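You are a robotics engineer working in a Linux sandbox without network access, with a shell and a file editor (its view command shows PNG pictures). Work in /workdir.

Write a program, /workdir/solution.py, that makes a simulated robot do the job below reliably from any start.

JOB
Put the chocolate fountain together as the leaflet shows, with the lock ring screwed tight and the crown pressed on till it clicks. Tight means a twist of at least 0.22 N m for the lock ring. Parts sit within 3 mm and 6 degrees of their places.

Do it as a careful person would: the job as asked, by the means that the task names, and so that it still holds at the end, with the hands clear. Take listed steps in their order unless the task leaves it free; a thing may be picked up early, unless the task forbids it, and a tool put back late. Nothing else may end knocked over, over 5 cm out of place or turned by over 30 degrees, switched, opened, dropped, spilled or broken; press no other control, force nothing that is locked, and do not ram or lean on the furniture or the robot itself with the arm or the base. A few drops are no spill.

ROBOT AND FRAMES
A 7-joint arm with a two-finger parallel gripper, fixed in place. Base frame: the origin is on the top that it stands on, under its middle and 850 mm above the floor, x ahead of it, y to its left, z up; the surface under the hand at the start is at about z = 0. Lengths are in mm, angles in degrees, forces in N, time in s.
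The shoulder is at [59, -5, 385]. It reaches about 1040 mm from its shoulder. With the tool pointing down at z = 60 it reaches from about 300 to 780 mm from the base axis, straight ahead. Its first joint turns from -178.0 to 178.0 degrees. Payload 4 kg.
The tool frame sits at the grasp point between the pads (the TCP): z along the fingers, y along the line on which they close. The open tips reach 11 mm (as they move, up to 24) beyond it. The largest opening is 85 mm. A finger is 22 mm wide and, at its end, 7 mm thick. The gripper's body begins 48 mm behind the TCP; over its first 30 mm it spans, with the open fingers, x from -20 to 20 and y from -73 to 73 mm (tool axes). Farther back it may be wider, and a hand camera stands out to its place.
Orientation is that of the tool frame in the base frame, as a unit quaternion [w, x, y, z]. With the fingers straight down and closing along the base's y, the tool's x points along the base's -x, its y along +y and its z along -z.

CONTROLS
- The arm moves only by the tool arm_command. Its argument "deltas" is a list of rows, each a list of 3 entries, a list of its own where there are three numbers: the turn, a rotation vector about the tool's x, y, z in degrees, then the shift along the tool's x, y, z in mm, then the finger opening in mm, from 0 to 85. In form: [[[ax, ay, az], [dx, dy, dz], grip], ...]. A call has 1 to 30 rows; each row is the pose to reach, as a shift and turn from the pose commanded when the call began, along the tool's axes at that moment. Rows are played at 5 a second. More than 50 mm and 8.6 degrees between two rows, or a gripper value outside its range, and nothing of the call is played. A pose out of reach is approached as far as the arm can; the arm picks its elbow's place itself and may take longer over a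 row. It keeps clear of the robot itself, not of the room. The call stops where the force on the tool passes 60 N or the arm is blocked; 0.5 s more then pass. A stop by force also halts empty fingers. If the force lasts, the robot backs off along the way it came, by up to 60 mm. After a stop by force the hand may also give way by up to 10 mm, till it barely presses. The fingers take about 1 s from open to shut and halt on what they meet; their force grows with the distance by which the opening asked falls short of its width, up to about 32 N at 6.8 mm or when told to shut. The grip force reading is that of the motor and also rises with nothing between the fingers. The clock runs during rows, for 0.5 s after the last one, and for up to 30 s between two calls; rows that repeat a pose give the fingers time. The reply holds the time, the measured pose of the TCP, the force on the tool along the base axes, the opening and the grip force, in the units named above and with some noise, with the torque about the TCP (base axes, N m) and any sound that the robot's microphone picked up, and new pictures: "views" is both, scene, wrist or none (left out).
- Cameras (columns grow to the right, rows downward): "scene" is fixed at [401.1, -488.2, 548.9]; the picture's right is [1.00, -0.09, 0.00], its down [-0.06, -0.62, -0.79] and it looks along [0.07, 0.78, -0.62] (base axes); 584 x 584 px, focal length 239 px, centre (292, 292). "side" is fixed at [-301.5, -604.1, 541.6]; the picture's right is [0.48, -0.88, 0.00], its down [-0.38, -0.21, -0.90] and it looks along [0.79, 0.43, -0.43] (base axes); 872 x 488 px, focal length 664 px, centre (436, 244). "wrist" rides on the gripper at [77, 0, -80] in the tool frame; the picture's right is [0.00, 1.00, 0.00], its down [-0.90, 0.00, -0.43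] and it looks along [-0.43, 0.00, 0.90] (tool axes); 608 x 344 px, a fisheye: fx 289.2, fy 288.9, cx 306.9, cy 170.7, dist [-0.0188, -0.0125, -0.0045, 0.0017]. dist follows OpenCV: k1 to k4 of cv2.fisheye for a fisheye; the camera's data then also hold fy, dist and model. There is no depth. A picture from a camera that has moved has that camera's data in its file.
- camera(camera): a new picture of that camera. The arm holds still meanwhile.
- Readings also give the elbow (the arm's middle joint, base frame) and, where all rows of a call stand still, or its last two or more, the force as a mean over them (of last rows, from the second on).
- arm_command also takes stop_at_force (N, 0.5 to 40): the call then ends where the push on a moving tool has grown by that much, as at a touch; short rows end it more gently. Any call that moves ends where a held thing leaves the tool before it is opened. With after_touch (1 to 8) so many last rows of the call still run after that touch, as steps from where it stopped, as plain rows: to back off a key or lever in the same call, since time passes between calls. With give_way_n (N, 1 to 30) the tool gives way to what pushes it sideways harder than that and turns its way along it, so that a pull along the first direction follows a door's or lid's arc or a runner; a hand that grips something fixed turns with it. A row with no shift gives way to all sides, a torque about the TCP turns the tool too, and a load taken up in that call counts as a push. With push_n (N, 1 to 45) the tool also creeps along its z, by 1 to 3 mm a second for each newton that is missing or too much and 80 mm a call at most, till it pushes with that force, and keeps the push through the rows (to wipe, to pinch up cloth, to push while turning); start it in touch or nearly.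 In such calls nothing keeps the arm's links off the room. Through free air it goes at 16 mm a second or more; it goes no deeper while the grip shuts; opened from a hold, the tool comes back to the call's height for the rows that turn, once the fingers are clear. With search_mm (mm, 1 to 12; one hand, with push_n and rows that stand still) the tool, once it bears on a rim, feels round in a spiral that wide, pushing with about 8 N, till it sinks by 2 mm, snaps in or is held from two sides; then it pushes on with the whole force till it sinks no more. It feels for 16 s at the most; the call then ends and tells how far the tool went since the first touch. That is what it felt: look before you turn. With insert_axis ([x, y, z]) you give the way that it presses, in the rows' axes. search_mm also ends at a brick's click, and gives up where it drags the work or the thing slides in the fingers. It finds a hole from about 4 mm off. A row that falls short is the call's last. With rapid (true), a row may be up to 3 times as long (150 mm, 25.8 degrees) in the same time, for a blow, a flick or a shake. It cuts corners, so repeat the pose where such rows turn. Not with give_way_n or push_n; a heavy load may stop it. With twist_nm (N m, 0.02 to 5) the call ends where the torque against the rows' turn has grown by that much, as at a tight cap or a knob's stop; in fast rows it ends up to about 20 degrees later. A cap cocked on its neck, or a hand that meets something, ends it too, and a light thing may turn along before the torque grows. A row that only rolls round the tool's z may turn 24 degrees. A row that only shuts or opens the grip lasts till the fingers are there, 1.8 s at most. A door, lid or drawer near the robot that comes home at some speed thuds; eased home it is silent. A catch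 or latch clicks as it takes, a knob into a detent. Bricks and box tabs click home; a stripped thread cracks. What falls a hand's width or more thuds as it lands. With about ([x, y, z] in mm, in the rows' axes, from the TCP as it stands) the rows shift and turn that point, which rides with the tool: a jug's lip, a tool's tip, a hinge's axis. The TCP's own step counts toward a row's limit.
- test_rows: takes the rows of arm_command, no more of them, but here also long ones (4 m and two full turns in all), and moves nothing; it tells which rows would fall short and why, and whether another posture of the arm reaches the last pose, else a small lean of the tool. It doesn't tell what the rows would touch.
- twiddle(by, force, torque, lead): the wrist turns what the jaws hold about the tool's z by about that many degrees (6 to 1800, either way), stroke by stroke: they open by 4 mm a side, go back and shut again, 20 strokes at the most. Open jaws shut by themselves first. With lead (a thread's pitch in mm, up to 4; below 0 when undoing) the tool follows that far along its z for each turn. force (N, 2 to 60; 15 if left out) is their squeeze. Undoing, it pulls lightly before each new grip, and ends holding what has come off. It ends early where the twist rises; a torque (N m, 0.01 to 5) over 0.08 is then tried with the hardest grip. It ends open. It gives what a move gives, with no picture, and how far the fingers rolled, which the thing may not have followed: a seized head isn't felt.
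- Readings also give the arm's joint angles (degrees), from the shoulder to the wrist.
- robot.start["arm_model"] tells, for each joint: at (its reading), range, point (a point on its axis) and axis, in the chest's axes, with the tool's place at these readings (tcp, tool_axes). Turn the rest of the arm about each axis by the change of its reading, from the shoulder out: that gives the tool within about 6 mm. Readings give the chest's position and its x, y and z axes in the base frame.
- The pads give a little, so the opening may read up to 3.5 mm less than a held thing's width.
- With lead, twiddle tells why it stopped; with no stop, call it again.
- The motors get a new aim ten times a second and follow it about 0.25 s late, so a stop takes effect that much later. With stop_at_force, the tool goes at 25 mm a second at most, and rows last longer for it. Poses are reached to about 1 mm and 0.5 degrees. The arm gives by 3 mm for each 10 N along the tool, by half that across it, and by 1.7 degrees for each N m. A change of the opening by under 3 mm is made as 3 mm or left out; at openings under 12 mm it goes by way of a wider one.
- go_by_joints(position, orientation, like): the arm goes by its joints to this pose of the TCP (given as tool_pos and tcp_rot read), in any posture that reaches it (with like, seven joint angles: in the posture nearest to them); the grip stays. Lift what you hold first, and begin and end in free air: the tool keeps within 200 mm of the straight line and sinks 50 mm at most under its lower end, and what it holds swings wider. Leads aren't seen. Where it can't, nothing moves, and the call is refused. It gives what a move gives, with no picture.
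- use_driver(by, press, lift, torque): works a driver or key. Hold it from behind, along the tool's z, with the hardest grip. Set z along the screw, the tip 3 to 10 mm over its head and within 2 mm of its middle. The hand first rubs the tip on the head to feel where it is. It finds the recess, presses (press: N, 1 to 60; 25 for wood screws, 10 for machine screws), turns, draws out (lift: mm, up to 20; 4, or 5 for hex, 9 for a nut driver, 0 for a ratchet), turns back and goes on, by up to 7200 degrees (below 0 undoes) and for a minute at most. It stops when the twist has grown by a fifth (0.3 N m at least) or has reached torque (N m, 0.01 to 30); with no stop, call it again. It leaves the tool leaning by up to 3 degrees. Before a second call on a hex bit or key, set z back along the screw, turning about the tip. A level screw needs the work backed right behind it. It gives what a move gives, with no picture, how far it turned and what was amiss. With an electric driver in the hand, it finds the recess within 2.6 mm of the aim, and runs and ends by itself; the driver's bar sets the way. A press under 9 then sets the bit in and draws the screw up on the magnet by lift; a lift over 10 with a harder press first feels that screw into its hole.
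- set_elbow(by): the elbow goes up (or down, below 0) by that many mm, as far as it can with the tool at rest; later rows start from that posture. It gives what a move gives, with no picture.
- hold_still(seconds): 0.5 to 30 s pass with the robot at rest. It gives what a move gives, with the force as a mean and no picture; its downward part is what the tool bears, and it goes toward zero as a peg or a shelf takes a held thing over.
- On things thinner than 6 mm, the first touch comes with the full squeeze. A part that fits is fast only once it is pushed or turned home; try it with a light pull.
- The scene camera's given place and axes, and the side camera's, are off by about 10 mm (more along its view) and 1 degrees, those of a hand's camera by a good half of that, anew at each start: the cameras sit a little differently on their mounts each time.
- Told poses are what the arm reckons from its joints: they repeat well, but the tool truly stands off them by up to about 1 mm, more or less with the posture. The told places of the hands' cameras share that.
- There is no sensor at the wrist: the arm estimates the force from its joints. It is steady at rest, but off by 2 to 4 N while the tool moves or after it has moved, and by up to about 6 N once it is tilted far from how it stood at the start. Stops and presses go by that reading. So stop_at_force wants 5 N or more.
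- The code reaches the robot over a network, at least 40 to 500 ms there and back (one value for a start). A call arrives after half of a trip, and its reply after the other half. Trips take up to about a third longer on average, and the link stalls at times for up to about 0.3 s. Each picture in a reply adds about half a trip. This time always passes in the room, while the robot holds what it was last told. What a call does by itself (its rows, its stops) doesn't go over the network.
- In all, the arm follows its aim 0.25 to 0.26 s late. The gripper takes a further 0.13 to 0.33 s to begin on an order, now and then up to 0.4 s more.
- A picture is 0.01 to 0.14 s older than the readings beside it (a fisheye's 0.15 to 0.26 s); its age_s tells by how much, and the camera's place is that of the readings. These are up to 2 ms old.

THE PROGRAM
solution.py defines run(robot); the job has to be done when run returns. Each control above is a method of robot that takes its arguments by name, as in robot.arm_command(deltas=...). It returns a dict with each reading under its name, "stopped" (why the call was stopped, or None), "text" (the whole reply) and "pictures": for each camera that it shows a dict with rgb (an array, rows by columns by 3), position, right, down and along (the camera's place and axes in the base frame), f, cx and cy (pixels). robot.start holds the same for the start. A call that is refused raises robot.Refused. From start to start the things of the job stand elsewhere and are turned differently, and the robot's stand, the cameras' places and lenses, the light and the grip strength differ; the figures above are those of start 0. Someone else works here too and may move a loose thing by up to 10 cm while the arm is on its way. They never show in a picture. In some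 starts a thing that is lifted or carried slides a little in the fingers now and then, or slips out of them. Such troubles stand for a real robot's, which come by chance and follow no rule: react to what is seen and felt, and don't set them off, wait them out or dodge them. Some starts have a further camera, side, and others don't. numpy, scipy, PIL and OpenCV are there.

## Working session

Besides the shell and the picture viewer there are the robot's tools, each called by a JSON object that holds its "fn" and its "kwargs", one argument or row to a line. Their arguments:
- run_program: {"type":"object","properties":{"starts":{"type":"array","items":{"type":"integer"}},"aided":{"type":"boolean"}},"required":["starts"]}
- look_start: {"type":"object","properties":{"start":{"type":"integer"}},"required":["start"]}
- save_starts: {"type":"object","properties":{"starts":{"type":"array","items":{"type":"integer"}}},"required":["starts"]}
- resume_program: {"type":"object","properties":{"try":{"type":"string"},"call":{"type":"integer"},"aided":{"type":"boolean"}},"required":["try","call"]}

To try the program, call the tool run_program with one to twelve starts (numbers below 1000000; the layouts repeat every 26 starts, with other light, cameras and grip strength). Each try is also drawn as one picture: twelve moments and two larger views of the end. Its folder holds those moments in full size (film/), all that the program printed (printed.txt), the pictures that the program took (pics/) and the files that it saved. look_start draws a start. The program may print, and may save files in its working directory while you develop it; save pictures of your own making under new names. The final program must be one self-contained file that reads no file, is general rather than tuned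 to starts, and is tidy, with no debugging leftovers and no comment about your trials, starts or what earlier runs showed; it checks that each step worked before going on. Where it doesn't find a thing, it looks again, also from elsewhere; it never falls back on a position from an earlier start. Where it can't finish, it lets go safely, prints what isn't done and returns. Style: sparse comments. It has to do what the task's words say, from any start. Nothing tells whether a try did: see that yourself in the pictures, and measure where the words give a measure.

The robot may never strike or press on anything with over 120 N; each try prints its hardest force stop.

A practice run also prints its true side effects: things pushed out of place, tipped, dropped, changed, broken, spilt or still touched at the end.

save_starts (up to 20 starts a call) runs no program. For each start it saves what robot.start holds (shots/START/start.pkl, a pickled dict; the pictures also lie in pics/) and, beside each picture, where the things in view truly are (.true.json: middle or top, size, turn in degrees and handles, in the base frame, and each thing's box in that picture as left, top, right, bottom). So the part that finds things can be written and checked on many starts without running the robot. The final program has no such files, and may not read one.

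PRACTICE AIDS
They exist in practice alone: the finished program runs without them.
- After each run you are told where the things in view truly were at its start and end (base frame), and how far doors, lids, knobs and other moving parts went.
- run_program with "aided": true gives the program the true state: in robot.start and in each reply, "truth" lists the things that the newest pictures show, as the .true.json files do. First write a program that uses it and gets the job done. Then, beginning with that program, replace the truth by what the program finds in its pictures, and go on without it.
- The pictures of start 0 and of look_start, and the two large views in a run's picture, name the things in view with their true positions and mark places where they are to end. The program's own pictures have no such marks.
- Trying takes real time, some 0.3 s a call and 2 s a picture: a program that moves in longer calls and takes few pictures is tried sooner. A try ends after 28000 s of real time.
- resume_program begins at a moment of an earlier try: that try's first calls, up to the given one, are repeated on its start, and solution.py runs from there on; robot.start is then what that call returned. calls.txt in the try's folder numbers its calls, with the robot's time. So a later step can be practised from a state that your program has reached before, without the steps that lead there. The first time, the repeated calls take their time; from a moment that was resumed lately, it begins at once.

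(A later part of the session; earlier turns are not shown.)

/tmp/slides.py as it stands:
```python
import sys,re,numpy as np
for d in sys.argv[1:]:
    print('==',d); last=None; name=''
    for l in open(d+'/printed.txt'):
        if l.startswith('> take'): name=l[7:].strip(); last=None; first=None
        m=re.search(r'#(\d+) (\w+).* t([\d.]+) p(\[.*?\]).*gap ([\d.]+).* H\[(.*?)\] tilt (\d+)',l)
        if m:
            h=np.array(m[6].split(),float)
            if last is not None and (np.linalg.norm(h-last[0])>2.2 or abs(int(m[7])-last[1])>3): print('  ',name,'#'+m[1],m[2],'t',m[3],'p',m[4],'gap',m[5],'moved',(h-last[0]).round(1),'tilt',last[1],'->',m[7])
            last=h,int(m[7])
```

{"fn": "run_program", "kwargs": {
  "starts": [15,16,17,18,19,20,21,22,23,24,25,27],
  "aided": true
}}

```text
start 15: the program ran to its end; ended at 598 s after 301 calls; force stops 0; side effects: none; picture: runs/023_start15/film.png
truly, at the start (base frame, mm): fountain base middle [447.0, -244.0, 48.0], turned 7.0 degrees; fountain basin middle [246.0, -182.0, 18.0], turned 2.0 degrees; fountain auger middle [100.0, -263.0, 78.0], turned 0.0 degrees; fountain column middle [100.0, -173.0, 80.0], turned 0.0 degrees; large fountain tier middle [620.0, -229.0, 18.0], turned 2.0 degrees; medium fountain tier middle [776.0, -248.0, 17.0], turned -148.0 degrees; small fountain tier middle [420.0, -66.0, 14.0], turned -12.0 degrees; lock ring middle [596.0, -104.0, 9.0], turned -24.0 degrees; fountain crown middle [747.0, -114.0, 12.0], turned -58.0 degrees; fountain leaflet middle [532.0, 115.0, 133.0], turned 1.0 degrees
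truly, at the end (base frame, mm): fountain base middle [447.0, -244.0, 48.0], turned 4.0 degrees; fountain basin middle [447.0, -241.0, 88.0], turned -25.0 degrees; fountain auger middle [447.0, -240.0, 148.0], turned 101.0 degrees; fountain column middle [447.0, -240.0, 150.0], turned 80.0 degrees; large fountain tier middle [447.0, -240.0, 126.0], turned -38.0 degrees; medium fountain tier middle [447.0, -240.0, 160.0], turned 153.0 degrees; small fountain tier middle [447.0, -240.0, 191.0], turned 8.0 degrees; lock ring middle [446.0, -240.0, 80.0], turned -36.0 degrees; fountain crown middle [447.0, -240.0, 222.0], turned -78.0 degrees; fountain leaflet middle [532.0, 115.0, 133.0], turned 1.0 degrees

start 16: the program ran to its end; ended at 687 s after 322 calls; force stops 0; side effects: none; picture: runs/023_start16/film.png
truly, at the start (base frame, mm): fountain base middle [439.0, -232.0, 48.0], turned -6.0 degrees; fountain basin middle [238.0, -218.0, 18.0], turned 4.0 degrees; fountain auger middle [100.0, -263.0, 78.0], turned 0.0 degrees; fountain column middle [100.0, -173.0, 80.0], turned 0.0 degrees; large fountain tier middle [622.0, -231.0, 18.0], turned -2.0 degrees; medium fountain tier middle [779.0, -266.0, 17.0], turned -33.0 degrees; small fountain tier middle [632.0, -87.0, 16.0], turned 139.0 degrees; lock ring middle [350.0, -47.0, 7.0], turned -61.0 degrees; fountain crown middle [778.0, -88.0, 12.0], turned 1.0 degrees; fountain leaflet middle [509.0, 111.0, 133.0], turned -1.0 degrees
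truly, at the end (base frame, mm): fountain base middle [439.0, -231.0, 48.0], turned -12.0 degrees; fountain basin middle [439.0, -227.0, 88.0], turned -22.0 degrees; fountain auger middle [440.0, -228.0, 148.0], turned 101.0 degrees; fountain column middle [440.0, -228.0, 150.0], turned 81.0 degrees; large fountain tier middle [441.0, -228.0, 126.0], turned -41.0 degrees; medium fountain tier middle [440.0, -228.0, 160.0], turned -93.0 degrees; small fountain tier middle [440.0, -228.0, 191.0], turned 138.0 degrees; lock ring middle [440.0, -227.0, 80.0], turned -177.0 degrees; fountain crown middle [440.0, -228.0, 222.0], turned -20.0 degrees; fountain leaflet middle [509.0, 111.0, 133.0], turned -1.0 degrees

start 17: the program ran to its end; ended at 788 s after 330 calls; force stops 0; side effects: none; picture: runs/023_start17/film.png
truly, at the start (base frame, mm): fountain base middle [442.0, -203.0, 48.0], turned 4.0 degrees; fountain basin middle [246.0, -173.0, 18.0], turned -7.0 degrees; fountain auger middle [100.0, -263.0, 78.0], turned 0.0 degrees; fountain column middle [100.0, -173.0, 80.0], turned 0.0 degrees; large fountain tier middle [612.0, -233.0, 18.0], turned 0.0 degrees; medium fountain tier middle [771.0, -252.0, 17.0], turned -107.0 degrees; small fountain tier middle [686.0, -127.0, 16.0], turned 5.0 degrees; lock ring middle [518.0, -65.0, 8.0], turned 109.0 degrees; fountain crown middle [764.0, 29.0, 10.0], turned -94.0 degrees; fountain leaflet middle [427.0, 98.0, 133.0], turned 4.0 degrees
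truly, at the end (base frame, mm): fountain base middle [441.0, -203.0, 48.0], turned -2.0 degrees; fountain basin middle [442.0, -199.0, 88.0], turned -30.0 degrees; fountain auger middle [441.0, -198.0, 148.0], turned 118.0 degrees; fountain column middle [442.0, -199.0, 150.0], turned 79.0 degrees; large fountain tier middle [442.0, -198.0, 126.0], turned -20.0 degrees; medium fountain tier middle [441.0, -198.0, 160.0], turned -166.0 degrees; small fountain tier middle [441.0, -198.0, 191.0], turned -35.0 degrees; lock ring middle [441.0, -199.0, 80.0], turned 93.0 degrees; fountain crown middle [442.0, -199.0, 222.0], turned -97.0 degrees; fountain leaflet middle [427.0, 98.0, 133.0], turned 4.0 degrees

start 18: the program ran to its end; ended at 420 s after 195 calls; force stops 0; side effects: none; picture: runs/023_start18/film.png
truly, at the start (base frame, mm): fountain base middle [440.0, -220.0, 48.0], turned 5.0 degrees; fountain basin middle [244.0, -218.0, 18.0], turned -3.0 degrees; fountain auger middle [100.0, -263.0, 78.0], turned 0.0 degrees; fountain column middle [100.0, -173.0, 80.0], turned 0.0 degrees; large fountain tier middle [639.0, -242.0, 18.0], turned 0.0 degrees; medium fountain tier middle [803.0, -247.0, 17.0], turned 30.0 degrees; small fountain tier middle [778.0, -39.0, 15.0], turned -3.0 degrees; lock ring middle [648.0, -126.0, 9.0], turned 166.0 degrees; fountain crown middle [563.0, -111.0, 12.0], turned -80.0 degrees; fountain leaflet middle [434.0, 119.0, 133.0], turned 4.0 degrees
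truly, at the end (base frame, mm): fountain base middle [440.0, -220.0, 48.0], turned 5.0 degrees; fountain basin middle [440.0, -216.0, 88.0], turned -6.0 degrees; fountain auger middle [437.0, -176.0, 89.0], turned -83.0 degrees; fountain column middle [100.0, -173.0, 80.0], turned 0.0 degrees; large fountain tier middle [639.0, -242.0, 18.0], turned 0.0 degrees; medium fountain tier middle [803.0, -247.0, 17.0], turned 30.0 degrees; small fountain tier middle [778.0, -39.0, 15.0], turned -3.0 degrees; lock ring middle [440.0, -216.0, 80.0], turned 177.0 degrees; fountain crown middle [563.0, -111.0, 12.0], turned -80.0 degrees; cake pillar middle [27.0, -213.0, 70.0], turned 0.0 degrees; cake pillar middle [-25.0, -213.0, 70.0], turned 0.0 degrees; yellow sugar rose middle [6.0, -273.0, 30.0], turned 0.0 degrees

start 19: the program ran to its end; ended at 658 s after 336 calls; force stops 0; side effects: none; picture: runs/023_start19/film.png
truly, at the start (base frame, mm): fountain base middle [429.0, -225.0, 48.0], turned 1.0 degrees; fountain basin middle [243.0, -220.0, 18.0], turned -4.0 degrees; fountain auger middle [100.0, -263.0, 78.0], turned 0.0 degrees; fountain column middle [100.0, -173.0, 80.0], turned 0.0 degrees; large fountain tier middle [657.0, -222.0, 18.0], turned 110.0 degrees; medium fountain tier middle [814.0, -195.0, 17.0], turned 165.0 degrees; small fountain tier middle [795.0, 28.0, 14.0], turned -78.0 degrees; lock ring middle [410.0, -87.0, 7.0], turned 144.0 degrees; fountain crown middle [700.0, -31.0, 10.0], turned -101.0 degrees; fountain leaflet middle [373.0, 103.0, 133.0], turned -5.0 degrees
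truly, at the end (base frame, mm): fountain base middle [429.0, -225.0, 48.0], turned -5.0 degrees; fountain basin middle [430.0, -221.0, 88.0], turned -13.0 degrees; fountain auger middle [430.0, -220.0, 148.0], turned 100.0 degrees; fountain column middle [430.0, -220.0, 150.0], turned 84.0 degrees; large fountain tier middle [430.0, -220.0, 126.0], turned 71.0 degrees; medium fountain tier middle [430.0, -220.0, 160.0], turned -155.0 degrees; small fountain tier middle [430.0, -220.0, 191.0], turned -51.0 degrees; lock ring middle [429.0, -221.0, 80.0], turned 126.0 degrees; fountain crown middle [430.0, -220.0, 222.0], turned -144.0 degrees; fountain leaflet middle [373.0, 103.0, 133.0], turned -5.0 degrees

start 20: the program ran to its end; ended at 468 s after 196 calls; force stops 0; side effects: cf column is still touched; picture: runs/023_start20/film.png
truly, at the start (base frame, mm): fountain base middle [390.0, -194.0, 48.0], turned 88.0 degrees; fountain basin middle [193.0, -229.0, 18.0], turned 1.0 degrees; fountain auger middle [50.0, -263.0, 78.0], turned 0.0 degrees; fountain column middle [50.0, -173.0, 80.0], turned 0.0 degrees; large fountain tier middle [577.0, -185.0, 18.0], turned -13.0 degrees; medium fountain tier middle [736.0, -267.0, 17.0], turned 96.0 degrees; small fountain tier middle [655.0, -44.0, 15.0], turned 101.0 degrees; lock ring middle [399.0, -38.0, 7.0], turned -125.0 degrees; fountain crown middle [744.0, -139.0, 12.0], turned -45.0 degrees; fountain leaflet middle [442.0, 127.0, 133.0], turned -2.0 degrees
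truly, at the end (base frame, mm): fountain base middle [390.0, -193.0, 48.0], turned 82.0 degrees; fountain basin middle [386.0, -193.0, 88.0], turned -27.0 degrees; fountain auger middle [386.0, -193.0, 148.0], turned 140.0 degrees; fountain column middle [386.0, -192.0, 303.0], turned 100.0 degrees; large fountain tier middle [577.0, -185.0, 18.0], turned -13.0 degrees; medium fountain tier middle [736.0, -267.0, 17.0], turned 96.0 degrees; small fountain tier middle [655.0, -44.0, 15.0], turned 101.0 degrees; lock ring middle [386.0, -193.0, 80.0], turned -142.0 degrees; fountain crown middle [744.0, -139.0, 12.0], turned -45.0 degrees; fountain leaflet middle [442.0, 127.0, 133.0], turned -2.0 degrees

start 21: the program ran to its end; ended at 685 s after 313 calls; force stops 0; side effects: none; picture: runs/023_start21/film.png
truly, at the start (base frame, mm): fountain base middle [436.0, -208.0, 48.0], turned 3.0 degrees; fountain basin middle [240.0, -219.0, 18.0], turned 3.0 degrees; fountain auger middle [100.0, -263.0, 78.0], turned 0.0 degrees; fountain column middle [100.0, -173.0, 80.0], turned 0.0 degrees; large fountain tier middle [606.0, -236.0, 18.0], turned 3.0 degrees; medium fountain tier middle [810.0, -253.0, 17.0], turned 166.0 degrees; small fountain tier middle [708.0, -128.0, 16.0], turned -2.0 degrees; lock ring middle [629.0, -25.0, 7.0], turned -33.0 degrees; fountain crown middle [774.0, -24.0, 10.0], turned -85.0 degrees; cake pillar middle [27.0, -213.0, 70.0], turned 0.0 degrees; yellow sugar rose middle [6.0, -273.0, 30.0], turned 0.0 degrees; cake pillar middle [-25.0, -213.0, 70.0], turned 0.0 degrees
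truly, at the end (base frame, mm): fountain base middle [436.0, -208.0, 48.0], turned 2.0 degrees; fountain basin middle [437.0, -204.0, 88.0], turned 4.0 degrees; fountain auger middle [436.0, -204.0, 148.0], turned 119.0 degrees; fountain column middle [436.0, -204.0, 150.0], turned 80.0 degrees; large fountain tier middle [437.0, -204.0, 126.0], turned -16.0 degrees; medium fountain tier middle [436.0, -204.0, 160.0], turned -153.0 degrees; small fountain tier middle [436.0, -204.0, 191.0], turned -2.0 degrees; lock ring middle [436.0, -204.0, 80.0], turned -62.0 degrees; fountain crown middle [436.0, -204.0, 222.0], turned -104.0 degrees; fountain leaflet middle [344.0, 108.0, 133.0], turned 5.0 degrees

start 22: the program ran to its end; ended at 662 s after 325 calls; force stops 0; side effects: none; picture: runs/023_start22/film.png
truly, at the start (base frame, mm): fountain base middle [439.0, -195.0, 48.0], turned -6.0 degrees; fountain basin middle [245.0, -208.0, 18.0], turned -1.0 degrees; fountain auger middle [100.0, -263.0, 78.0], turned 0.0 degrees; fountain column middle [100.0, -173.0, 80.0], turned 0.0 degrees; large fountain tier middle [618.0, -208.0, 18.0], turned 2.0 degrees; medium fountain tier middle [750.0, -237.0, 17.0], turned 2.0 degrees; small fountain tier middle [620.0, -56.0, 15.0], turned 90.0 degrees; lock ring middle [711.0, 10.0, 7.0], turned 162.0 degrees; fountain crown middle [743.0, -125.0, 12.0], turned 84.0 degrees; fountain leaflet middle [381.0, 112.0, 133.0], turned -5.0 degrees
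truly, at the end (base frame, mm): fountain base middle [438.0, -194.0, 48.0], turned -9.0 degrees; fountain basin middle [439.0, -191.0, 88.0], turned -1.0 degrees; fountain auger middle [439.0, -190.0, 148.0], turned 119.0 degrees; fountain column middle [439.0, -190.0, 150.0], turned 82.0 degrees; large fountain tier middle [440.0, -189.0, 126.0], turned -39.0 degrees; medium fountain tier middle [439.0, -190.0, 160.0], turned 42.0 degrees; small fountain tier middle [439.0, -190.0, 191.0], turned 89.0 degrees; lock ring middle [439.0, -190.0, 80.0], turned 151.0 degrees; fountain crown middle [439.0, -190.0, 222.0], turned 64.0 degrees; fountain leaflet middle [381.0, 112.0, 133.0], turned -5.0 degrees

start 23: the program ran to its end; ended at 674 s after 336 calls; force stops 0; side effects: none; picture: runs/023_start23/film.png
truly, at the start (base frame, mm): fountain base middle [557.0, 193.0, 48.0], turned 99.0 degrees; fountain basin middle [759.0, 192.0, 18.0], turned 175.0 degrees; fountain auger middle [900.0, 263.0, 78.0], turned -180.0 degrees; fountain column middle [900.0, 173.0, 80.0], turned -180.0 degrees; large fountain tier middle [380.0, 229.0, 18.0], turned -179.0 degrees; medium fountain tier middle [233.0, 283.0, 17.0], turned 162.0 degrees; small fountain tier middle [397.0, 64.0, 15.0], turned -61.0 degrees; lock ring middle [605.0, 57.0, 7.0], turned 70.0 degrees; fountain crown middle [369.0, -74.0, 10.0], turned 156.0 degrees; fountain leaflet middle [681.0, -111.0, 133.0], turned 176.0 degrees
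truly, at the end (base frame, mm): fountain base middle [557.0, 195.0, 48.0], turned 93.0 degrees; fountain basin middle [553.0, 195.0, 88.0], turned 146.0 degrees; fountain auger middle [553.0, 195.0, 148.0], turned 134.0 degrees; fountain column middle [553.0, 195.0, 150.0], turned 160.0 degrees; large fountain tier middle [553.0, 195.0, 126.0], turned -159.0 degrees; medium fountain tier middle [553.0, 194.0, 160.0], turned 77.0 degrees; small fountain tier middle [553.0, 195.0, 191.0], turned -1.0 degrees; lock ring middle [553.0, 195.0, 80.0], turned 58.0 degrees; fountain crown middle [553.0, 195.0, 222.0], turned 35.0 degrees; fountain leaflet middle [681.0, -111.0, 133.0], turned 176.0 degrees

start 24: the program ran to its end; ended at 576 s after 305 calls; force stops 0; side effects: none; picture: runs/023_start24/film.png
truly, at the start (base frame, mm): fountain base middle [383.0, -192.0, 48.0], turned 1.0 degrees; fountain basin middle [197.0, -185.0, 18.0], turned 0.0 degrees; fountain auger middle [50.0, -263.0, 78.0], turned 0.0 degrees; fountain column middle [50.0, -173.0, 80.0], turned 0.0 degrees; large fountain tier middle [550.0, -245.0, 18.0], turned -1.0 degrees; medium fountain tier middle [733.0, -243.0, 17.0], turned -18.0 degrees; small fountain tier middle [641.0, -119.0, 16.0], turned -83.0 degrees; lock ring middle [538.0, -128.0, 9.0], turned 84.0 degrees; fountain crown middle [736.0, -121.0, 12.0], turned 0.0 degrees; fountain leaflet middle [433.0, 75.0, 133.0], turned 3.0 degrees
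truly, at the end (base frame, mm): fountain base middle [383.0, -192.0, 48.0], turned -2.0 degrees; fountain basin middle [384.0, -188.0, 88.0], turned 78.0 degrees; fountain auger middle [384.0, -188.0, 148.0], turned 140.0 degrees; fountain column middle [383.0, -188.0, 150.0], turned 80.0 degrees; large fountain tier middle [384.0, -189.0, 126.0], turned -21.0 degrees; medium fountain tier middle [384.0, -189.0, 160.0], turned -78.0 degrees; small fountain tier middle [383.0, -188.0, 191.0], turned -103.0 degrees; lock ring middle [383.0, -188.0, 80.0], turned 32.0 degrees; fountain crown middle [383.0, -188.0, 222.0], turned -20.0 degrees; fountain leaflet middle [433.0, 75.0, 133.0], turned 3.0 degrees

start 25: the program ran to its end; ended at 873 s after 439 calls; force stops 0; side effects: none; picture: runs/023_start25/film.png
truly, at the start (base frame, mm): fountain base middle [604.0, 182.0, 48.0], turned 178.0 degrees; fountain basin middle [793.0, 148.0, 18.0], turned 180.0 degrees; fountain auger middle [950.0, 213.0, 78.0], turned 180.0 degrees; fountain column middle [770.0, -9.0, 72.0], turned 116.0 degrees; large fountain tier middle [436.0, 186.0, 18.0], turned -95.0 degrees; medium fountain tier middle [278.0, 174.0, 17.0], turned -49.0 degrees; small fountain tier middle [361.0, -102.0, 14.0], turned 86.0 degrees; lock ring middle [471.0, 10.0, 9.0], turned 133.0 degrees; fountain crown middle [366.0, -3.0, 10.0], turned -146.0 degrees; fountain leaflet middle [720.0, -157.0, 133.0], turned -180.0 degrees
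truly, at the end (base frame, mm):

start 27: the program ran to its end; ended at 697 s after 314 calls; force stops 0; side effects: none; picture: runs/023_start27/film.png
truly, at the start (base frame, mm): fountain base middle [442.0, -225.0, 48.0], turned 4.0 degrees; fountain basin middle [240.0, -190.0, 18.0], turned 0.0 degrees; fountain auger middle [100.0, -263.0, 78.0], turned 0.0 degrees; fountain column middle [100.0, -173.0, 80.0], turned 0.0 degrees; large fountain tier middle [620.0, -220.0, 18.0], turned -2.0 degrees; medium fountain tier middle [784.0, -264.0, 17.0], turned 137.0 degrees; small fountain tier middle [677.0, -85.0, 16.0], turned -59.0 degrees; lock ring middle [419.0, -77.0, 7.0], turned 102.0 degrees; fountain crown middle [761.0, 30.0, 10.0], turned 12.0 degrees; fountain leaflet middle [468.0, 114.0, 133.0], turned 1.0 degrees
truly, at the end (base frame, mm): fountain base middle [442.0, -225.0, 48.0], turned 2.0 degrees; fountain basin middle [442.0, -222.0, 88.0], turned -26.0 degrees; fountain auger middle [442.0, -221.0, 148.0], turned 118.0 degrees; fountain column middle [442.0, -221.0, 150.0], turned 76.0 degrees; large fountain tier middle [442.0, -221.0, 126.0], turned -43.0 degrees; medium fountain tier middle [442.0, -221.0, 160.0], turned 100.0 degrees; small fountain tier middle [441.0, -222.0, 191.0], turned -62.0 degrees; lock ring middle [442.0, -221.0, 80.0], turned 115.0 degrees; fountain crown middle [442.0, -221.0, 222.0], turned -27.0 degrees; fountain leaflet middle [468.0, 114.0, 133.0], turned 1.0 degrees
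```

```bash
cd /workdir; for d in runs/023_start*; do echo "== $d"; grep -n -E "TROUBLE|Traceback|Error|> search|REFUSED|lower = \(False" $d/printed.txt | cut -c1-200; done; python3 /tmp/slides.py runs/023_start* | cut -c1-170
```

```text
== runs/023_start15
7:   REFUSED go_by_joints it found no way there; nothing moved
11:   REFUSED go_by_joints it found no way there; nothing moved
== runs/023_start16
7:   REFUSED go_by_joints it found no way there; nothing moved
291:   lower = (False, np.float64(3.3))
== runs/023_start17
7:   REFUSED go_by_joints it found no way there; nothing moved
11:   REFUSED go_by_joints it found no way there; nothing moved
391:!! TROUBLE the crown is not between the fingers
395:> search crown
== runs/023_start18
8:   REFUSED go_by_joints it found no way there; nothing moved
12:   REFUSED go_by_joints it found no way there; nothing moved
177:!! TROUBLE the arm was stopped on its way
182:> search auger
210:!! TROUBLE the auger is not in the hand
215:> search auger
247:!! TROUBLE the arm was stopped on its way
252:> search auger
262:   REFUSED go_by_joints it found no way there; nothing moved
264:   REFUSED go_by_joints it found no way there; nothing moved
266:!! TROUBLE the arm was stopped on its way
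== runs/023_start19
7:   REFUSED go_by_joints it found no way there; nothing moved
365:!! TROUBLE the arm was stopped on its way
370:> search small tier
== runs/023_start20
8:   REFUSED go_by_joints it found no way there; nothing moved
71:!! TROUBLE the basin is not between the fingers
75:> search basin
272:!! TROUBLE the fountain is not where it was
275:!! TROUBLE stuck
285:Traceback (most recent call last):
== runs/023_start21
== runs/023_start22
7:   REFUSED go_by_joints it found no way there; nothing moved
11:   REFUSED go_by_joints it found no way there; nothing moved
118:!! TROUBLE the lock ring is not between the fingers
122:> search lock ring
== runs/023_start23
6:   REFUSED go_by_joints it found no way there; nothing moved
268:!! TROUBLE the fingers met something at the large tier
272:> search large tier
== runs/023_start24
7:   REFUSED go_by_joints it found no way there; nothing moved
== runs/023_start25
6:   REFUSED go_by_joints it found no way there; nothing moved
500:!! TROUBLE the arm was stopped on its way
505:> search crown
519:   REFUSED go_by_joints it found no way there; nothing moved
564:!! TROUBLE the crown is not where it was
568:> search crown
589:!! TROUBLE the crown is not where it was
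593:> search crown
614:!! TROUBLE the crown is not where it was
618:> search crown
639:!! TROUBLE the crown is not where it was
643:> search crown
654:!! TROUBLE the crown is not on
655:Traceback (most recent call last):
== runs/023_start27
6:   REFUSED go_by_joints it found no way there; nothing moved
10:   REFUSED go_by_joints it found no way there; nothing moved
== runs/023_start15
== runs/023_start16
   lock ring #105 arm_c t 195.1 p [438.3, -228.9, 108.8] gap 84.0 moved [-0.1  1.3  2. ] tilt 0 -> 0
== runs/023_start17
== runs/023_start18
   auger #134 go_by t 317.9 p [297.5, -238.6, 336.1] gap 0.0 moved [-38.9   1.  177.6] tilt 0 -> 4
   auger #156 arm_c t 357.7 p [285.8, -247.8, 209.4] gap 0.0 moved [-14.7  -1.3  48.9] tilt 0 -> 2
   auger #181 go_by t 401.3 p [398.0, -225.2, 296.4] gap 0.0 moved [ 25.   -7.4 128.7] tilt 0 -> 93
== runs/023_start19
   auger #138 arm_c t 328.6 p [102.8, -265.0, 215.7] gap 10.9 moved [-1.2 -0.2  2.7] tilt 0 -> 0
   column #170 go_by t 381.8 p [318.3, -197.0, 383.5] gap 31.6 moved [-2.2  0.  -0.1] tilt 0 -> 1
   small tier #258 go_by t 533.1 p [786.9, 24.7, 180.6] gap 29.7 moved [-90.   34.3 102.7] tilt 0 -> 0
== runs/023_start20
== runs/023_start21
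== runs/023_start22
== runs/023_start23
   auger #140 go_by t 336.4 p [545.5, 205.5, 333.1] gap 10.8 moved [-2.7  0.3  0.2] tilt 0 -> 1
== runs/023_start24
== runs/023_start25
   basin #102 go_by t 210.0 p [619.4, 243.5, 220.9] gap 5.1 moved [ 0.1 -0.5  5.6] tilt 0 -> 0
   auger #189 arm_c t 439.8 p [609.1, 164.9, 224.4] gap 36.5 moved [ 1.4 -1.3  1.7] tilt 1 -> 0
   crown #327 go_by t 694.0 p [437.1, 43.9, 290.9] gap 38.1 moved [-104.2 -155.5  241.7] tilt 0 -> 174
== runs/023_start27
```

```bash
cd /workdir; sed -n 158,268p runs/023_start18/printed.txt | cut -c1-330 | grep -v "^     fit" | head -120
```

```text
   #120 go_by 0  t295.9 p[440.4, -216.2, 200.4] F[1.5, -0.1, -0.4] gap 72.0 q3 42.9  
   #121 go_by 0  t297.6 p[308.7, -234.8, 205.8] F[2.9, -0.7, -1.2] gap 72.0 q3 35.1  
   #122 go_by 0  t299.5 p[177.3, -253.6, 210.5] F[2.1, 0.7, 1.0] gap 72.0 q3 24.1  
   #123 go_by 0  t300.9 p[102.1, -264.2, 213.8] F[2.3, 1.5, -0.3] gap 72.0 q3 20.7  
   #124 arm_c 1  t302.5 p[102.2, -264.9, 213.6] F[2.2, 1.2, -0.3] gap 37.3 q3 20.8  
   #125 arm_c 1 {'views': 'wrist'} t303.3 p[102.2, -264.9, 213.6] F[2.1, 1.2, -0.3] gap 37.3 q3 20.8  
   #126 arm_c 12 {'stop_at_force': 8} t306.4 p[102.4, -265.2, 158.2] F[1.6, 0.3, -0.4] gap 37.3 q3 19.4  
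   #127 arm_c 1 {'views': 'wrist'} t307.1 p[102.5, -265.5, 158.5] F[1.6, 0.3, -0.5] gap 37.3 q3 19.4  
   #128 arm_c 1  t308.8 p[102.5, -265.5, 158.5] F[1.6, 0.2, -0.5] gap 10.8 q3 19.4  
   #129 arm_c 2  t309.8 p[102.5, -265.5, 158.5] F[1.7, 0.3, -0.5] gap 10.8 q3 19.4  
   #130 arm_c 4  t311.2 p[102.3, -265.3, 170.8] F[1.4, 1.1, -1.9] gap 10.8 q3 20.2 H[-17.7  -0.2  78.9] tilt 0 
   #131 arm_c 4  t312.6 p[102.2, -264.9, 216.0] F[2.6, 0.6, -1.8] gap 10.8 q3 21.3 H[-17.9  -0.4  78. ] tilt 0 
> put_on auger
   #132 go_by 0  t314.7 p[102.1, -264.7, 335.9] F[3.5, 0.9, -1.9] gap 10.8 q3 24.3 H[-17.4   0.2  78.1] tilt 0 
   #133 go_by 0  t316.2 p[211.1, -247.7, 335.6] F[-0.4, -1.1, 0.8] gap 10.8 q3 12.3 H[-17.6   0.2  78.7] tilt 0 
   #134 go_by 0  t317.9 p[297.5, -238.6, 336.1] F[0.9, -0.2, 1.0] gap 0.0 q3 8.9 H[-56.5   1.2 256.3] tilt 4 heard: thud | stopped: the held thing left the tool; the commanded pose is now the measured one
!! TROUBLE the arm was stopped on its way
the arm was stopped on its way
> recover auger
   #135 arm_c 1  t319.5 p[297.2, -238.7, 336.0] F[1.3, 0.2, 0.8] gap 36.8 q3 8.9  
   #136 arm_c 3  t320.6 p[296.4, -238.1, 391.7] F[1.1, 0.1, 0.1] gap 36.8 q3 9.3  
> search auger
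   #137 arm_c 1  t322.2 p[296.4, -238.2, 391.3] F[1.0, 0.1, 0.1] gap 85.1 q3 9.3  
   #138 go_by 0  t324.6 p[184.2, -266.7, 380.0] F[2.3, 1.1, 1.7] gap 85.1 q3 14.6  
   #139 go_by 0  t327.9 p[72.4, -295.1, 367.9] F[0.7, -0.3, 0.7] gap 85.1 q3 5.3  
   #140 go_by 0  t330.9 p[-1.6, -313.8, 359.8] F[2.2, 0.8, 0.5] gap 85.1 q3 3.1  
   #141 arm_c 1 {'views': 'wrist'} t331.6 p[-1.4, -313.8, 360.0] F[2.3, 0.8, 0.5] gap 85.1 q3 3.0  
   #142 go_by 0  t333.6 p[108.0, -315.9, 360.0] F[0.0, 0.0, 0.8] gap 85.1 q3 1.6  
   #143 arm_c 1 {'views': 'wrist'} t334.4 p[107.5, -316.0, 360.1] F[0.0, 0.0, 0.8] gap 85.1 q3 1.7  
   #144 go_by 0  t336.0 p[212.6, -281.0, 359.7] F[0.8, -1.1, -0.4] gap 85.1 q3 -1.2  
   #145 arm_c 1 {'views': 'wrist'} t336.8 p[211.9, -281.7, 359.9] F[0.9, -0.9, -0.6] gap 85.1 q3 -1.1  
     identify ['auger foot [ 285.6 -246.9    7.8] tilt [-0. -0.]']
> take auger
> plan_grasp 
   plan_grasp = ((45, 15, 0), array([-61.4,  23.6,   0. , 121.5, -22.1,  41.4, 123.9]))
   #146 go_by 0  t341.2 p[238.0, -269.4, 306.5] F[1.4, -0.6, 1.4] gap 85.1 q3 4.2  
   #147 go_by 0  t344.9 p[273.6, -253.8, 233.3] F[1.9, 1.6, 2.6] gap 85.1 q3 -2.2  
   #148 go_by 0  t346.2 p[283.8, -249.3, 213.4] F[0.6, 0.4, 2.1] gap 85.1 q3 -1.0  
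   #149 arm_c 1  t347.8 p[283.3, -249.3, 213.5] F[1.4, 0.3, 1.4] gap 36.8 q3 -1.0  
   #150 arm_c 1 {'views': 'wrist'} t348.6 p[283.3, -249.3, 213.5] F[1.5, 0.4, 1.4] gap 36.8 q3 -1.0  
   #151 arm_c 12 {'stop_at_force': 8} t351.6 p[285.6, -248.3, 158.1] F[1.5, -0.9, 2.5] gap 36.8 q3 -3.9  
   #152 arm_c 1 {'views': 'wrist'} t352.4 p[285.6, -248.3, 158.4] F[1.4, -0.9, 2.5] gap 36.8 q3 -3.9  
   #153 arm_c 1  t354.1 p[285.5, -248.3, 158.4] F[1.3, -0.9, 2.5] gap 10.8 q3 -3.9  
   #154 arm_c 2  t355.1 p[285.6, -248.3, 158.4] F[1.2, -0.8, 2.5] gap 10.8 q3 -3.9  
   #155 arm_c 4  t356.5 p[285.1, -248.1, 170.4] F[1.8, 1.7, -1.7] gap 10.8 q3 -3.4 H[-17.2  -0.4  86.9] tilt 0 
   #156 arm_c 4  t357.7 p[285.8, -247.8, 209.4] F[1.2, 0.0, -0.4] gap 0.0 q3 -1.8 H[-31.9  -1.7 135.8] tilt 2 stopped in row 4: the held thing left the tool; the commanded pose is now the measured one
!! TROUBLE the auger is not in the hand
the auger is not in the hand
> recover auger
   #157 arm_c 1  t359.1 p[285.9, -247.9, 209.3] F[1.3, -0.1, -0.9] gap 36.8 q3 -1.9  
   #158 arm_c 3  t360.2 p[285.1, -248.3, 265.0] F[2.9, 3.3, -1.8] gap 36.8 q3 -0.6  
> search auger
   #159 arm_c 1  t361.8 p[285.1, -248.3, 264.6] F[2.8, 3.4, -1.9] gap 85.1 q3 -0.6  
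   #160 go_by 0  t365.6 p[240.4, -290.1, 321.1] F[1.6, 0.4, -0.5] gap 85.1 q3 3.2  
   #161 go_by 0  t369.0 p[212.8, -315.9, 356.1] F[0.7, -1.9, -0.5] gap 85.1 q3 2.6  
   #162 go_by 0  t370.2 p[209.7, -319.6, 360.0] F[-0.3, 2.6, 0.6] gap 85.1 q3 1.9  
   #163 arm_c 1 {'views': 'wrist'} t370.9 p[209.7, -319.5, 359.8] F[-0.3, 2.5, 0.6] gap 85.1 q3 1.9  
   #164 go_by 0  t372.6 p[300.7, -257.8, 360.0] F[-0.8, -1.3, 1.0] gap 85.1 q3 -6.1  
   #165 arm_c 1 {'views': 'wrist'} t373.4 p[300.4, -258.1, 359.9] F[-0.9, -1.3, 1.0] gap 85.1 q3 -6.0  
   #166 go_by 0  t375.5 p[367.6, -171.6, 360.0] F[0.6, 1.3, -1.7] gap 85.1 q3 0.8  
   #167 arm_c 1 {'views': 'wrist'} t376.3 p[367.6, -172.0, 360.0] F[0.6, 1.2, -1.8] gap 85.1 q3 0.8  
     identify ['auger foot [ 289.1 -242.3    7.9] tilt [ 0. -0.]']
> take auger
> plan_grasp 
   plan_grasp = ((45, 15, 0), array([-60.6,  23.4,   0. , 121.9, -22.3,  41. , 123.3]))
   #168 go_by 0  t380.5 p[340.2, -196.1, 311.5] F[0.7, 1.7, 1.9] gap 85.1 q3 8.9  
   #169 go_by 0  t384.0 p[303.1, -230.6, 243.1] F[0.6, 1.3, -0.7] gap 85.1 q3 1.5  
   #170 go_by 0  t385.6 p[286.3, -244.7, 213.0] F[-1.5, 1.5, 1.9] gap 85.1 q3 -0.9  
   #171 arm_c 1  t387.2 p[286.4, -245.0, 214.0] F[-0.4, 1.5, 0.5] gap 36.8 q3 -0.9  
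   #172 arm_c 1 {'views': 'wrist'} t387.9 p[286.4, -245.0, 214.0] F[-0.4, 1.6, 0.6] gap 36.8 q3 -0.9  
   #173 arm_c 11 {'stop_at_force': 8} t390.8 p[285.2, -246.0, 159.0] F[-0.3, 0.6, 2.6] gap 36.8 q3 -3.8  
   #174 arm_c 1 {'views': 'wrist'} t391.6 p[285.2, -245.9, 159.2] F[-0.4, 0.6, 2.6] gap 36.8 q3 -3.8  
   #175 arm_c 1  t392.5 p[284.2, -246.8, 159.1] F[-0.3, 2.7, 2.3] gap 36.8 q3 -3.8  
   #176 arm_c 1  t394.2 p[284.2, -246.8, 159.0] F[-0.3, 2.7, 2.4] gap 10.8 q3 -3.8  
   #177 arm_c 2  t395.2 p[284.2, -246.8, 159.0] F[-0.3, 2.7, 2.4] gap 10.8 q3 -3.8  
   #178 arm_c 3  t396.4 p[284.5, -246.9, 171.0] F[1.0, 1.6, -2.7] gap 10.8 q3 -3.3 H[-16.6   0.9  87.7] tilt 0 
   #179 arm_c 4  t397.8 p[284.4, -246.5, 216.3] F[1.7, 0.0, -3.0] gap 10.8 q3 -1.6 H[-17.6   0.6  87.8] tilt 0 
> put_on auger
   #180 go_by 0  t399.4 p[284.7, -246.3, 296.2] F[1.6, 2.5, -1.4] gap 10.8 q3 -0.3 H[-17.2   1.2  87.8] tilt 0 
   #181 go_by 0  t401.3 p[398.0, -225.2, 296.4] F[-1.1, 1.8, -0.7] gap 0.0 q3 -0.7 H[  7.8  -6.2 216.5] tilt 93 stopped: the held thing left the tool; the commanded pose is now the measured one
!! TROUBLE the arm was stopped on its way
the arm was stopped on its way
> recover auger
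   #182 arm_c 1  t402.9 p[397.8, -225.2, 296.4] F[-1.1, 1.8, -0.6] gap 36.8 q3 -0.7  
   #183 arm_c 3  t404.0 p[397.8, -225.9, 352.5] F[1.1, 1.0, -0.8] gap 36.8 q3 -0.2  
> search auger
   #184 arm_c 1  t405.6 p[398.1, -226.1, 351.6] F[0.3, 1.2, -0.1] gap 85.1 q3 -0.2  
   #185 go_by 0  t409.2 p[277.7, -284.7, 357.1] F[2.5, 1.3, -0.7] gap 85.1 q3 9.4  
   #186 go_by 0  t412.1 p[209.0, -318.2, 360.0] F[1.8, -0.6, 1.4] gap 85.1 q3 11.0  
   #187 arm_c 1 {'views': 'wrist'} t412.9 p[209.1, -317.9, 360.2] F[1.8, -0.5, 1.5] gap 85.1 q3 11.0  
   #188 go_by 0  t414.3 p[300.4, -255.8, 360.2] F[0.3, -0.6, 0.4] gap 85.1 q3 2.5  
   #189 arm_c 1 {'views': 'wrist'} t415.1 p[299.9, -256.2, 360.3] F[0.3, -0.6, 0.4] gap 85.1 q3 2.6  
   #190 go_by 0  t416.7 p[367.9, -169.6, 360.4] F[-0.8, -1.9, 1.5] gap 85.1 q3 -6.1  
   #191 arm_c 1 {'views': 'wrist'} t417.5 p[367.6, -170.1, 360.4] F[-0.8, -2.0, 1.5] gap 85.1 q3 -6.0  
     identify []
   REFUSED go_by_joints it found no way there; nothing moved
   #193 arm_c 5  t419.4 p[266.0, -228.6, 372.4] F[1.3, -0.1, 0.0] gap 85.1 q3 3.7  
   REFUSED go_by_joints it found no way there; nothing moved
   #195 arm_c 5  t420.2 p[262.5, -230.3, 371.9] F[3.0, 1.7, 0.3] gap 85.1 q3 4.1  out of reach, approached as far as the arm can: row 1 (row 1: the arm would meet the robot's body; short by 19.0 mm and 3.0 degrees)
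!! TROUBLE the arm was stopped on its way
     ~~~~~~~~~~~~~~~^^
  File "solution.py", line 877, in look_round
```

View /workdir/runs/023_start18/film.png

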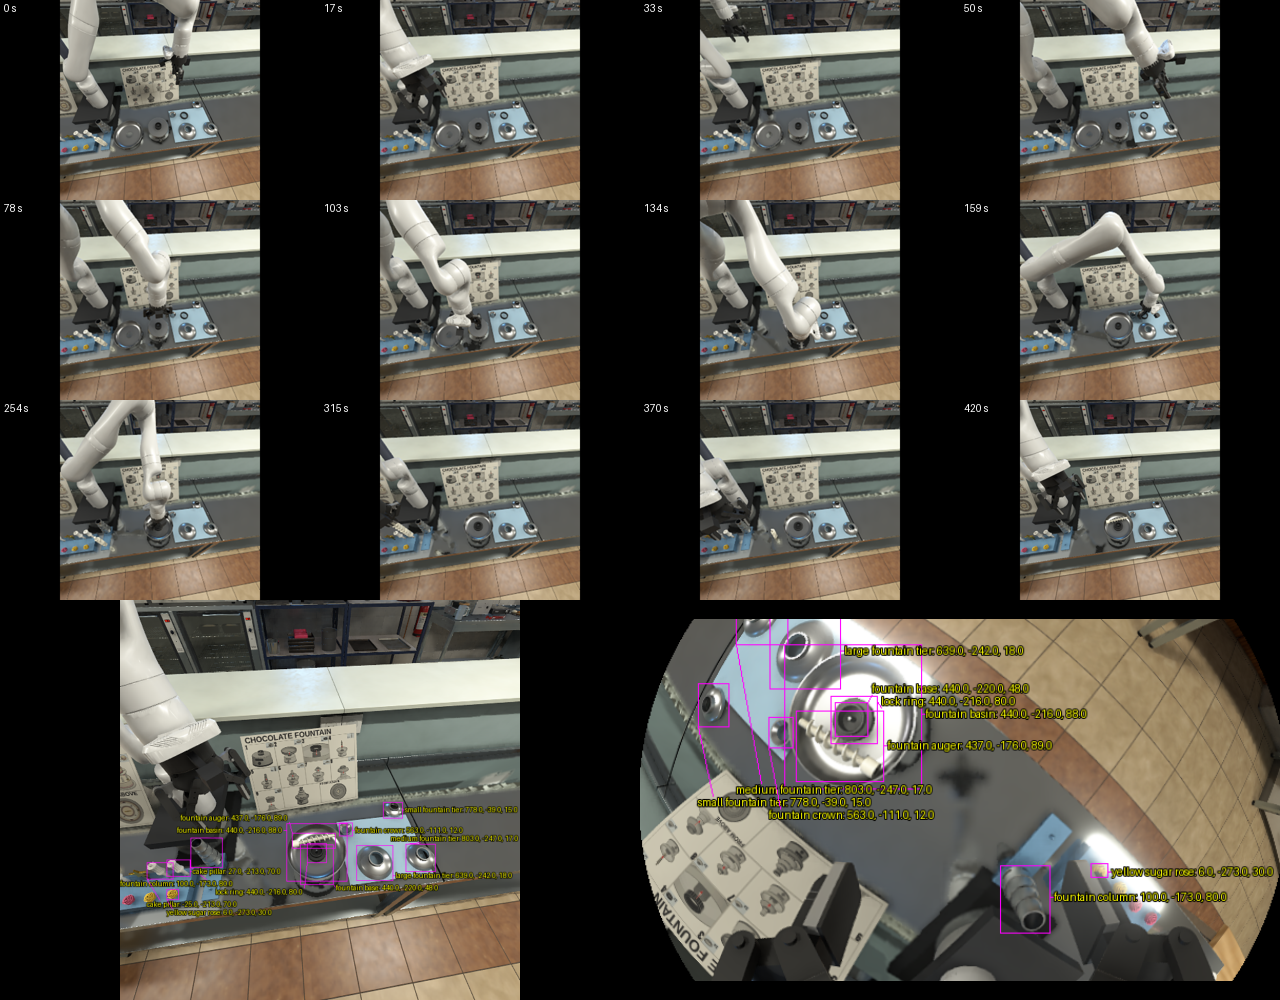

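```bash
cd /workdir; sed -n 345,372p runs/023_start19/printed.txt | cut -c1-260 ; echo; sed -n 484,502p runs/023_start25/printed.txt | cut -c1-260; echo; grep -n -B8 -A8 "#102 go_by" runs/023_start25/printed.txt | cut -c1-200
```

```text
> take small tier
> plan_grasp 
   plan_grasp = ((60, 45, 0), array([-15. ,  71.9,   0. ,  57.3, -57.7,  53.9, 112.3]))
   #246 go_by 0  t515.5 p[570.7, -129.1, 264.1] F[0.9, 0.4, 1.6] gap 71.7 q3 -1.6  
   #247 go_by 0  t517.2 p[696.6, -42.2, 250.2] F[1.0, -0.2, 1.4] gap 71.7 q3 -3.5  
   #248 go_by 0  t518.8 p[791.0, 23.3, 239.4] F[1.5, 0.8, 0.8] gap 71.7 q3 -1.1  
   #249 go_by 0  t520.2 p[790.9, 22.5, 97.6] F[-0.2, -0.3, 1.7] gap 71.7 q3 -1.5  
   #250 arm_c 1  t521.4 p[790.6, 22.7, 97.3] F[-0.1, -0.4, 1.3] gap 65.5 q3 -1.2  
   #251 arm_c 1 {'views': 'wrist'} t522.2 p[790.6, 22.7, 97.2] F[-0.2, -0.4, 1.3] gap 65.5 q3 -1.2  
     fit v[41] small tier foot [794.2  28.9   0.7] tilt [-0.1  0.1] moved [-0.6 -0.7 -0.1] sup 0.65 n 290
   #252 arm_c 12 {'stop_at_force': 8} t525.3 p[790.4, 22.0, 42.5] F[1.4, 0.4, 1.9] gap 65.5 q3 -2.7  
   #253 arm_c 1 {'views': 'wrist'} t526.1 p[790.2, 21.8, 42.4] F[1.4, 0.4, 1.9] gap 65.5 q3 -2.6  
     fit v[42] small tier foot [794.1  28.5   1.1] tilt [-0.1  0.1] moved [-0.1 -0.3  0.4] sup 0.76 n 372
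     fit v[41, 42] small tier foot [794.   28.5   0.9] tilt [0.1 0.4] moved [-0.1 -0.4  0.2] sup 0.70 n 660
   #254 arm_c 1  t527.8 p[790.2, 21.8, 42.4] F[1.5, 0.4, 1.8] gap 38.9 q3 -2.6  
   #255 arm_c 2  t528.8 p[790.2, 21.8, 42.4] F[1.4, 0.4, 1.8] gap 38.9 q3 -2.6  
   #256 arm_c 3  t530.0 p[789.7, 21.9, 54.5] F[0.1, 0.2, -0.1] gap 38.9 q3 -2.6 H[-14.2   0.1  26.1] tilt 0 
   #257 arm_c 3  t531.2 p[789.6, 22.0, 82.1] F[1.6, 2.6, 0.1] gap 38.9 q3 -2.4 H[-14.7   0.2  26.5] tilt 0 
> put_on small tier
   #258 go_by 0  t533.1 p[786.9, 24.7, 180.6] F[-1.3, 0.2, -3.1] gap 29.7 q3 -1.4 H[-104.7   34.5  129.2] tilt 0 heard: thud | stopped: the held thing left the tool; the commanded pose is now the measured one
!! TROUBLE the arm was stopped on its way
the arm was stopped on its way
> recover small tier
   #259 arm_c 1  t535.3 p[792.3, 23.1, 200.7] F[1.0, -0.4, 1.3] gap 65.5 q3 -1.6  
   #260 arm_c 3  t536.5 p[793.9, 22.2, 264.3] F[0.6, -1.1, 1.3] gap 65.5 q3 -0.9  
> search small tier
   #261 arm_c 1  t537.7 p[794.0, 22.5, 264.7] F[0.7, -1.3, 1.6] gap 85.1 q3 -0.9  
   #262 go_by 0  t539.6 p[755.6, -8.6, 292.1] F[-0.6, 1.3, 0.0] gap 85.1 q3 0.4  

   #316 arm_c 1  t675.8 p[369.6, -2.8, 84.0] F[-2.1, 0.6, -1.3] gap 74.0 q3 20.1  
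   #317 arm_c 1 {'views': 'wrist'} t676.8 p[369.6, -2.8, 84.0] F[-2.1, 0.6, -1.4] gap 74.0 q3 20.1  
     fit v[56] crown foot [365.7  -2.9   0.8] tilt [-0.  -0.1] moved [-1.9  0.9  0. ] sup 0.79 n 192
   #318 arm_c 12 {'stop_at_force': 8} t680.0 p[367.5, -1.7, 29.2] F[-1.7, 0.5, 0.1] gap 74.0 q3 15.3  
   #319 arm_c 1 {'views': 'wrist'} t681.0 p[367.5, -1.7, 29.2] F[-1.6, 0.5, 0.1] gap 74.0 q3 15.3  
     fit v[57] crown foot [365.8  -2.7   0.7] tilt [-0.  -0.1] moved [ 0.   0.2 -0.1] sup 0.82 n 271
     fit v[56, 57] crown foot [365.8  -2.7   0.8] tilt [-0.1 -0.1] moved [ 0.1  0.2 -0. ] sup 0.80 n 464
   #320 arm_c 1  t682.9 p[367.6, -1.7, 29.5] F[-1.6, 0.8, 0.8] gap 47.5 q3 15.4  
   #321 arm_c 2  t684.0 p[367.6, -1.7, 29.5] F[-1.6, 0.8, 0.8] gap 47.5 q3 15.4  
   #322 arm_c 4  t685.5 p[367.5, -1.8, 41.8] F[-1.9, -0.1, -1.1] gap 47.5 q3 16.5 H[-2.3 -0.3 19.8] tilt 0 
   #323 arm_c 3  t686.9 p[367.2, -2.3, 69.2] F[-1.4, 2.1, -2.2] gap 47.5 q3 19.3 H[-2.2 -0.8 19.2] tilt 0 
> put_on crown
   #324 go_by 0  t688.9 p[367.8, -2.3, 161.5] F[-0.3, 0.4, -1.6] gap 47.5 q3 21.2 H[-1.8 -0.6 19.6] tilt 0 
   #325 go_by 0  t690.8 p[367.3, -2.7, 271.7] F[0.1, 0.0, -2.4] gap 47.5 q3 21.7 H[-2.5 -0.5 19.6] tilt 0 
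   #326 go_by 0  t692.0 p[367.6, -2.1, 289.8] F[-0.4, -2.0, -3.7] gap 47.5 q3 21.9 H[-1.9 -0.9 19.8] tilt 0 
   #327 go_by 0  t694.0 p[437.1, 43.9, 290.9] F[1.3, -0.3, 0.0] gap 38.1 q3 15.5 H[-106.1 -156.4  261.5] tilt 174 heard: thud | stopped: the held thing left the tool; the commanded pose is now the measured one
!! TROUBLE the arm was stopped on its way
the arm was stopped on its way
> recover crown

156-     fit v[26] basin foot [792.5 148.3  -0. ] tilt [-0.  0.] moved [-0.  -0.1  0. ] sup 0.60 n 247
157-     fit v[25, 26] basin foot [792.5 148.4  -0.1] tilt [-0.1 -0.1] moved [ 0.   0.  -0.1] sup 0.62 n 495
158-   #97 arm_c 1  t202.0 p[728.8, 212.1, 40.9] F[-0.9, 1.3, -0.6] gap 5.1 q3 -1.4  
159-   #98 arm_c 2  t203.1 p[728.7, 212.1, 40.9] F[-0.6, 1.2, -0.8] gap 5.1 q3 -1.4  
160-   #99 arm_c 4  t204.6 p[728.5, 212.6, 53.3] F[-0.3, 1.2, -3.8] gap 5.1 q3 -1.4 H[ 1.5 85.7 35.1] tilt 0 
161-   #100 arm_c 3  t206.0 p[728.4, 212.4, 80.9] F[-0.5, -0.3, -4.6] gap 5.1 q3 -1.4 H[ 0.8 86.2 35.9] tilt 0 
162-> put_on basin
163-   #101 go_by 0  t207.8 p[727.5, 212.1, 220.3] F[-0.2, 0.3, -3.0] gap 5.1 q3 -2.0 H[ 0.9 86.  35.3] tilt 0 
164:   #102 go_by 0  t210.0 p[619.4, 243.5, 220.9] F[0.8, 1.9, -4.2] gap 5.1 q3 1.0 H[ 1.  85.5 40.9] tilt 0 
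165-   #103 go_by 0  t211.5 p[564.4, 260.0, 221.4] F[0.1, 0.0, -5.4] gap 5.1 q3 0.8 H[ 1.5 85.  41.3] tilt 0 
166-   #104 go_by 0  t212.8 p[565.1, 259.2, 152.3] F[-0.4, 0.3, -3.5] gap 5.1 q3 1.2 H[ 0.8 84.9 41.1] tilt 0 
167-   #105 arm_c 1 {'views': 'wrist'} t213.8 p[564.9, 259.5, 152.4] F[0.0, 0.1, -4.3] gap 5.1 q3 0.9 H[ 1.3 84.6 40.8] tilt 1 
168-     truth [('fountain basin', [604.0, 179.0, 124.0], 1, [105.0, 143.0])]
169-     held v27 basin foot [603.8 178.5 106.1] tilt [ 0.5 -0.3] moved [ 0.7  0.6 -5.3] sup 0.71 n 227
170-     together v27 base [603.4 178.2  -0.2] moved [ 0.2  0.4 -0.1] sup 0.61
171-   #106 arm_c 1  t215.5 p[563.7, 259.7, 157.3] F[-0.2, 0.1, -5.9] gap 5.1 q3 1.4 H[ 0.7 85.5 40.7] tilt 0 
172-   #107 arm_c 1 {'views': 'wrist'} t216.4 p[563.7, 259.7, 157.0] F[-0.2, 0.0, -5.8] gap 5.1 q3 1.3 H[ 0.8 85.4 41.3] tilt 0 
```

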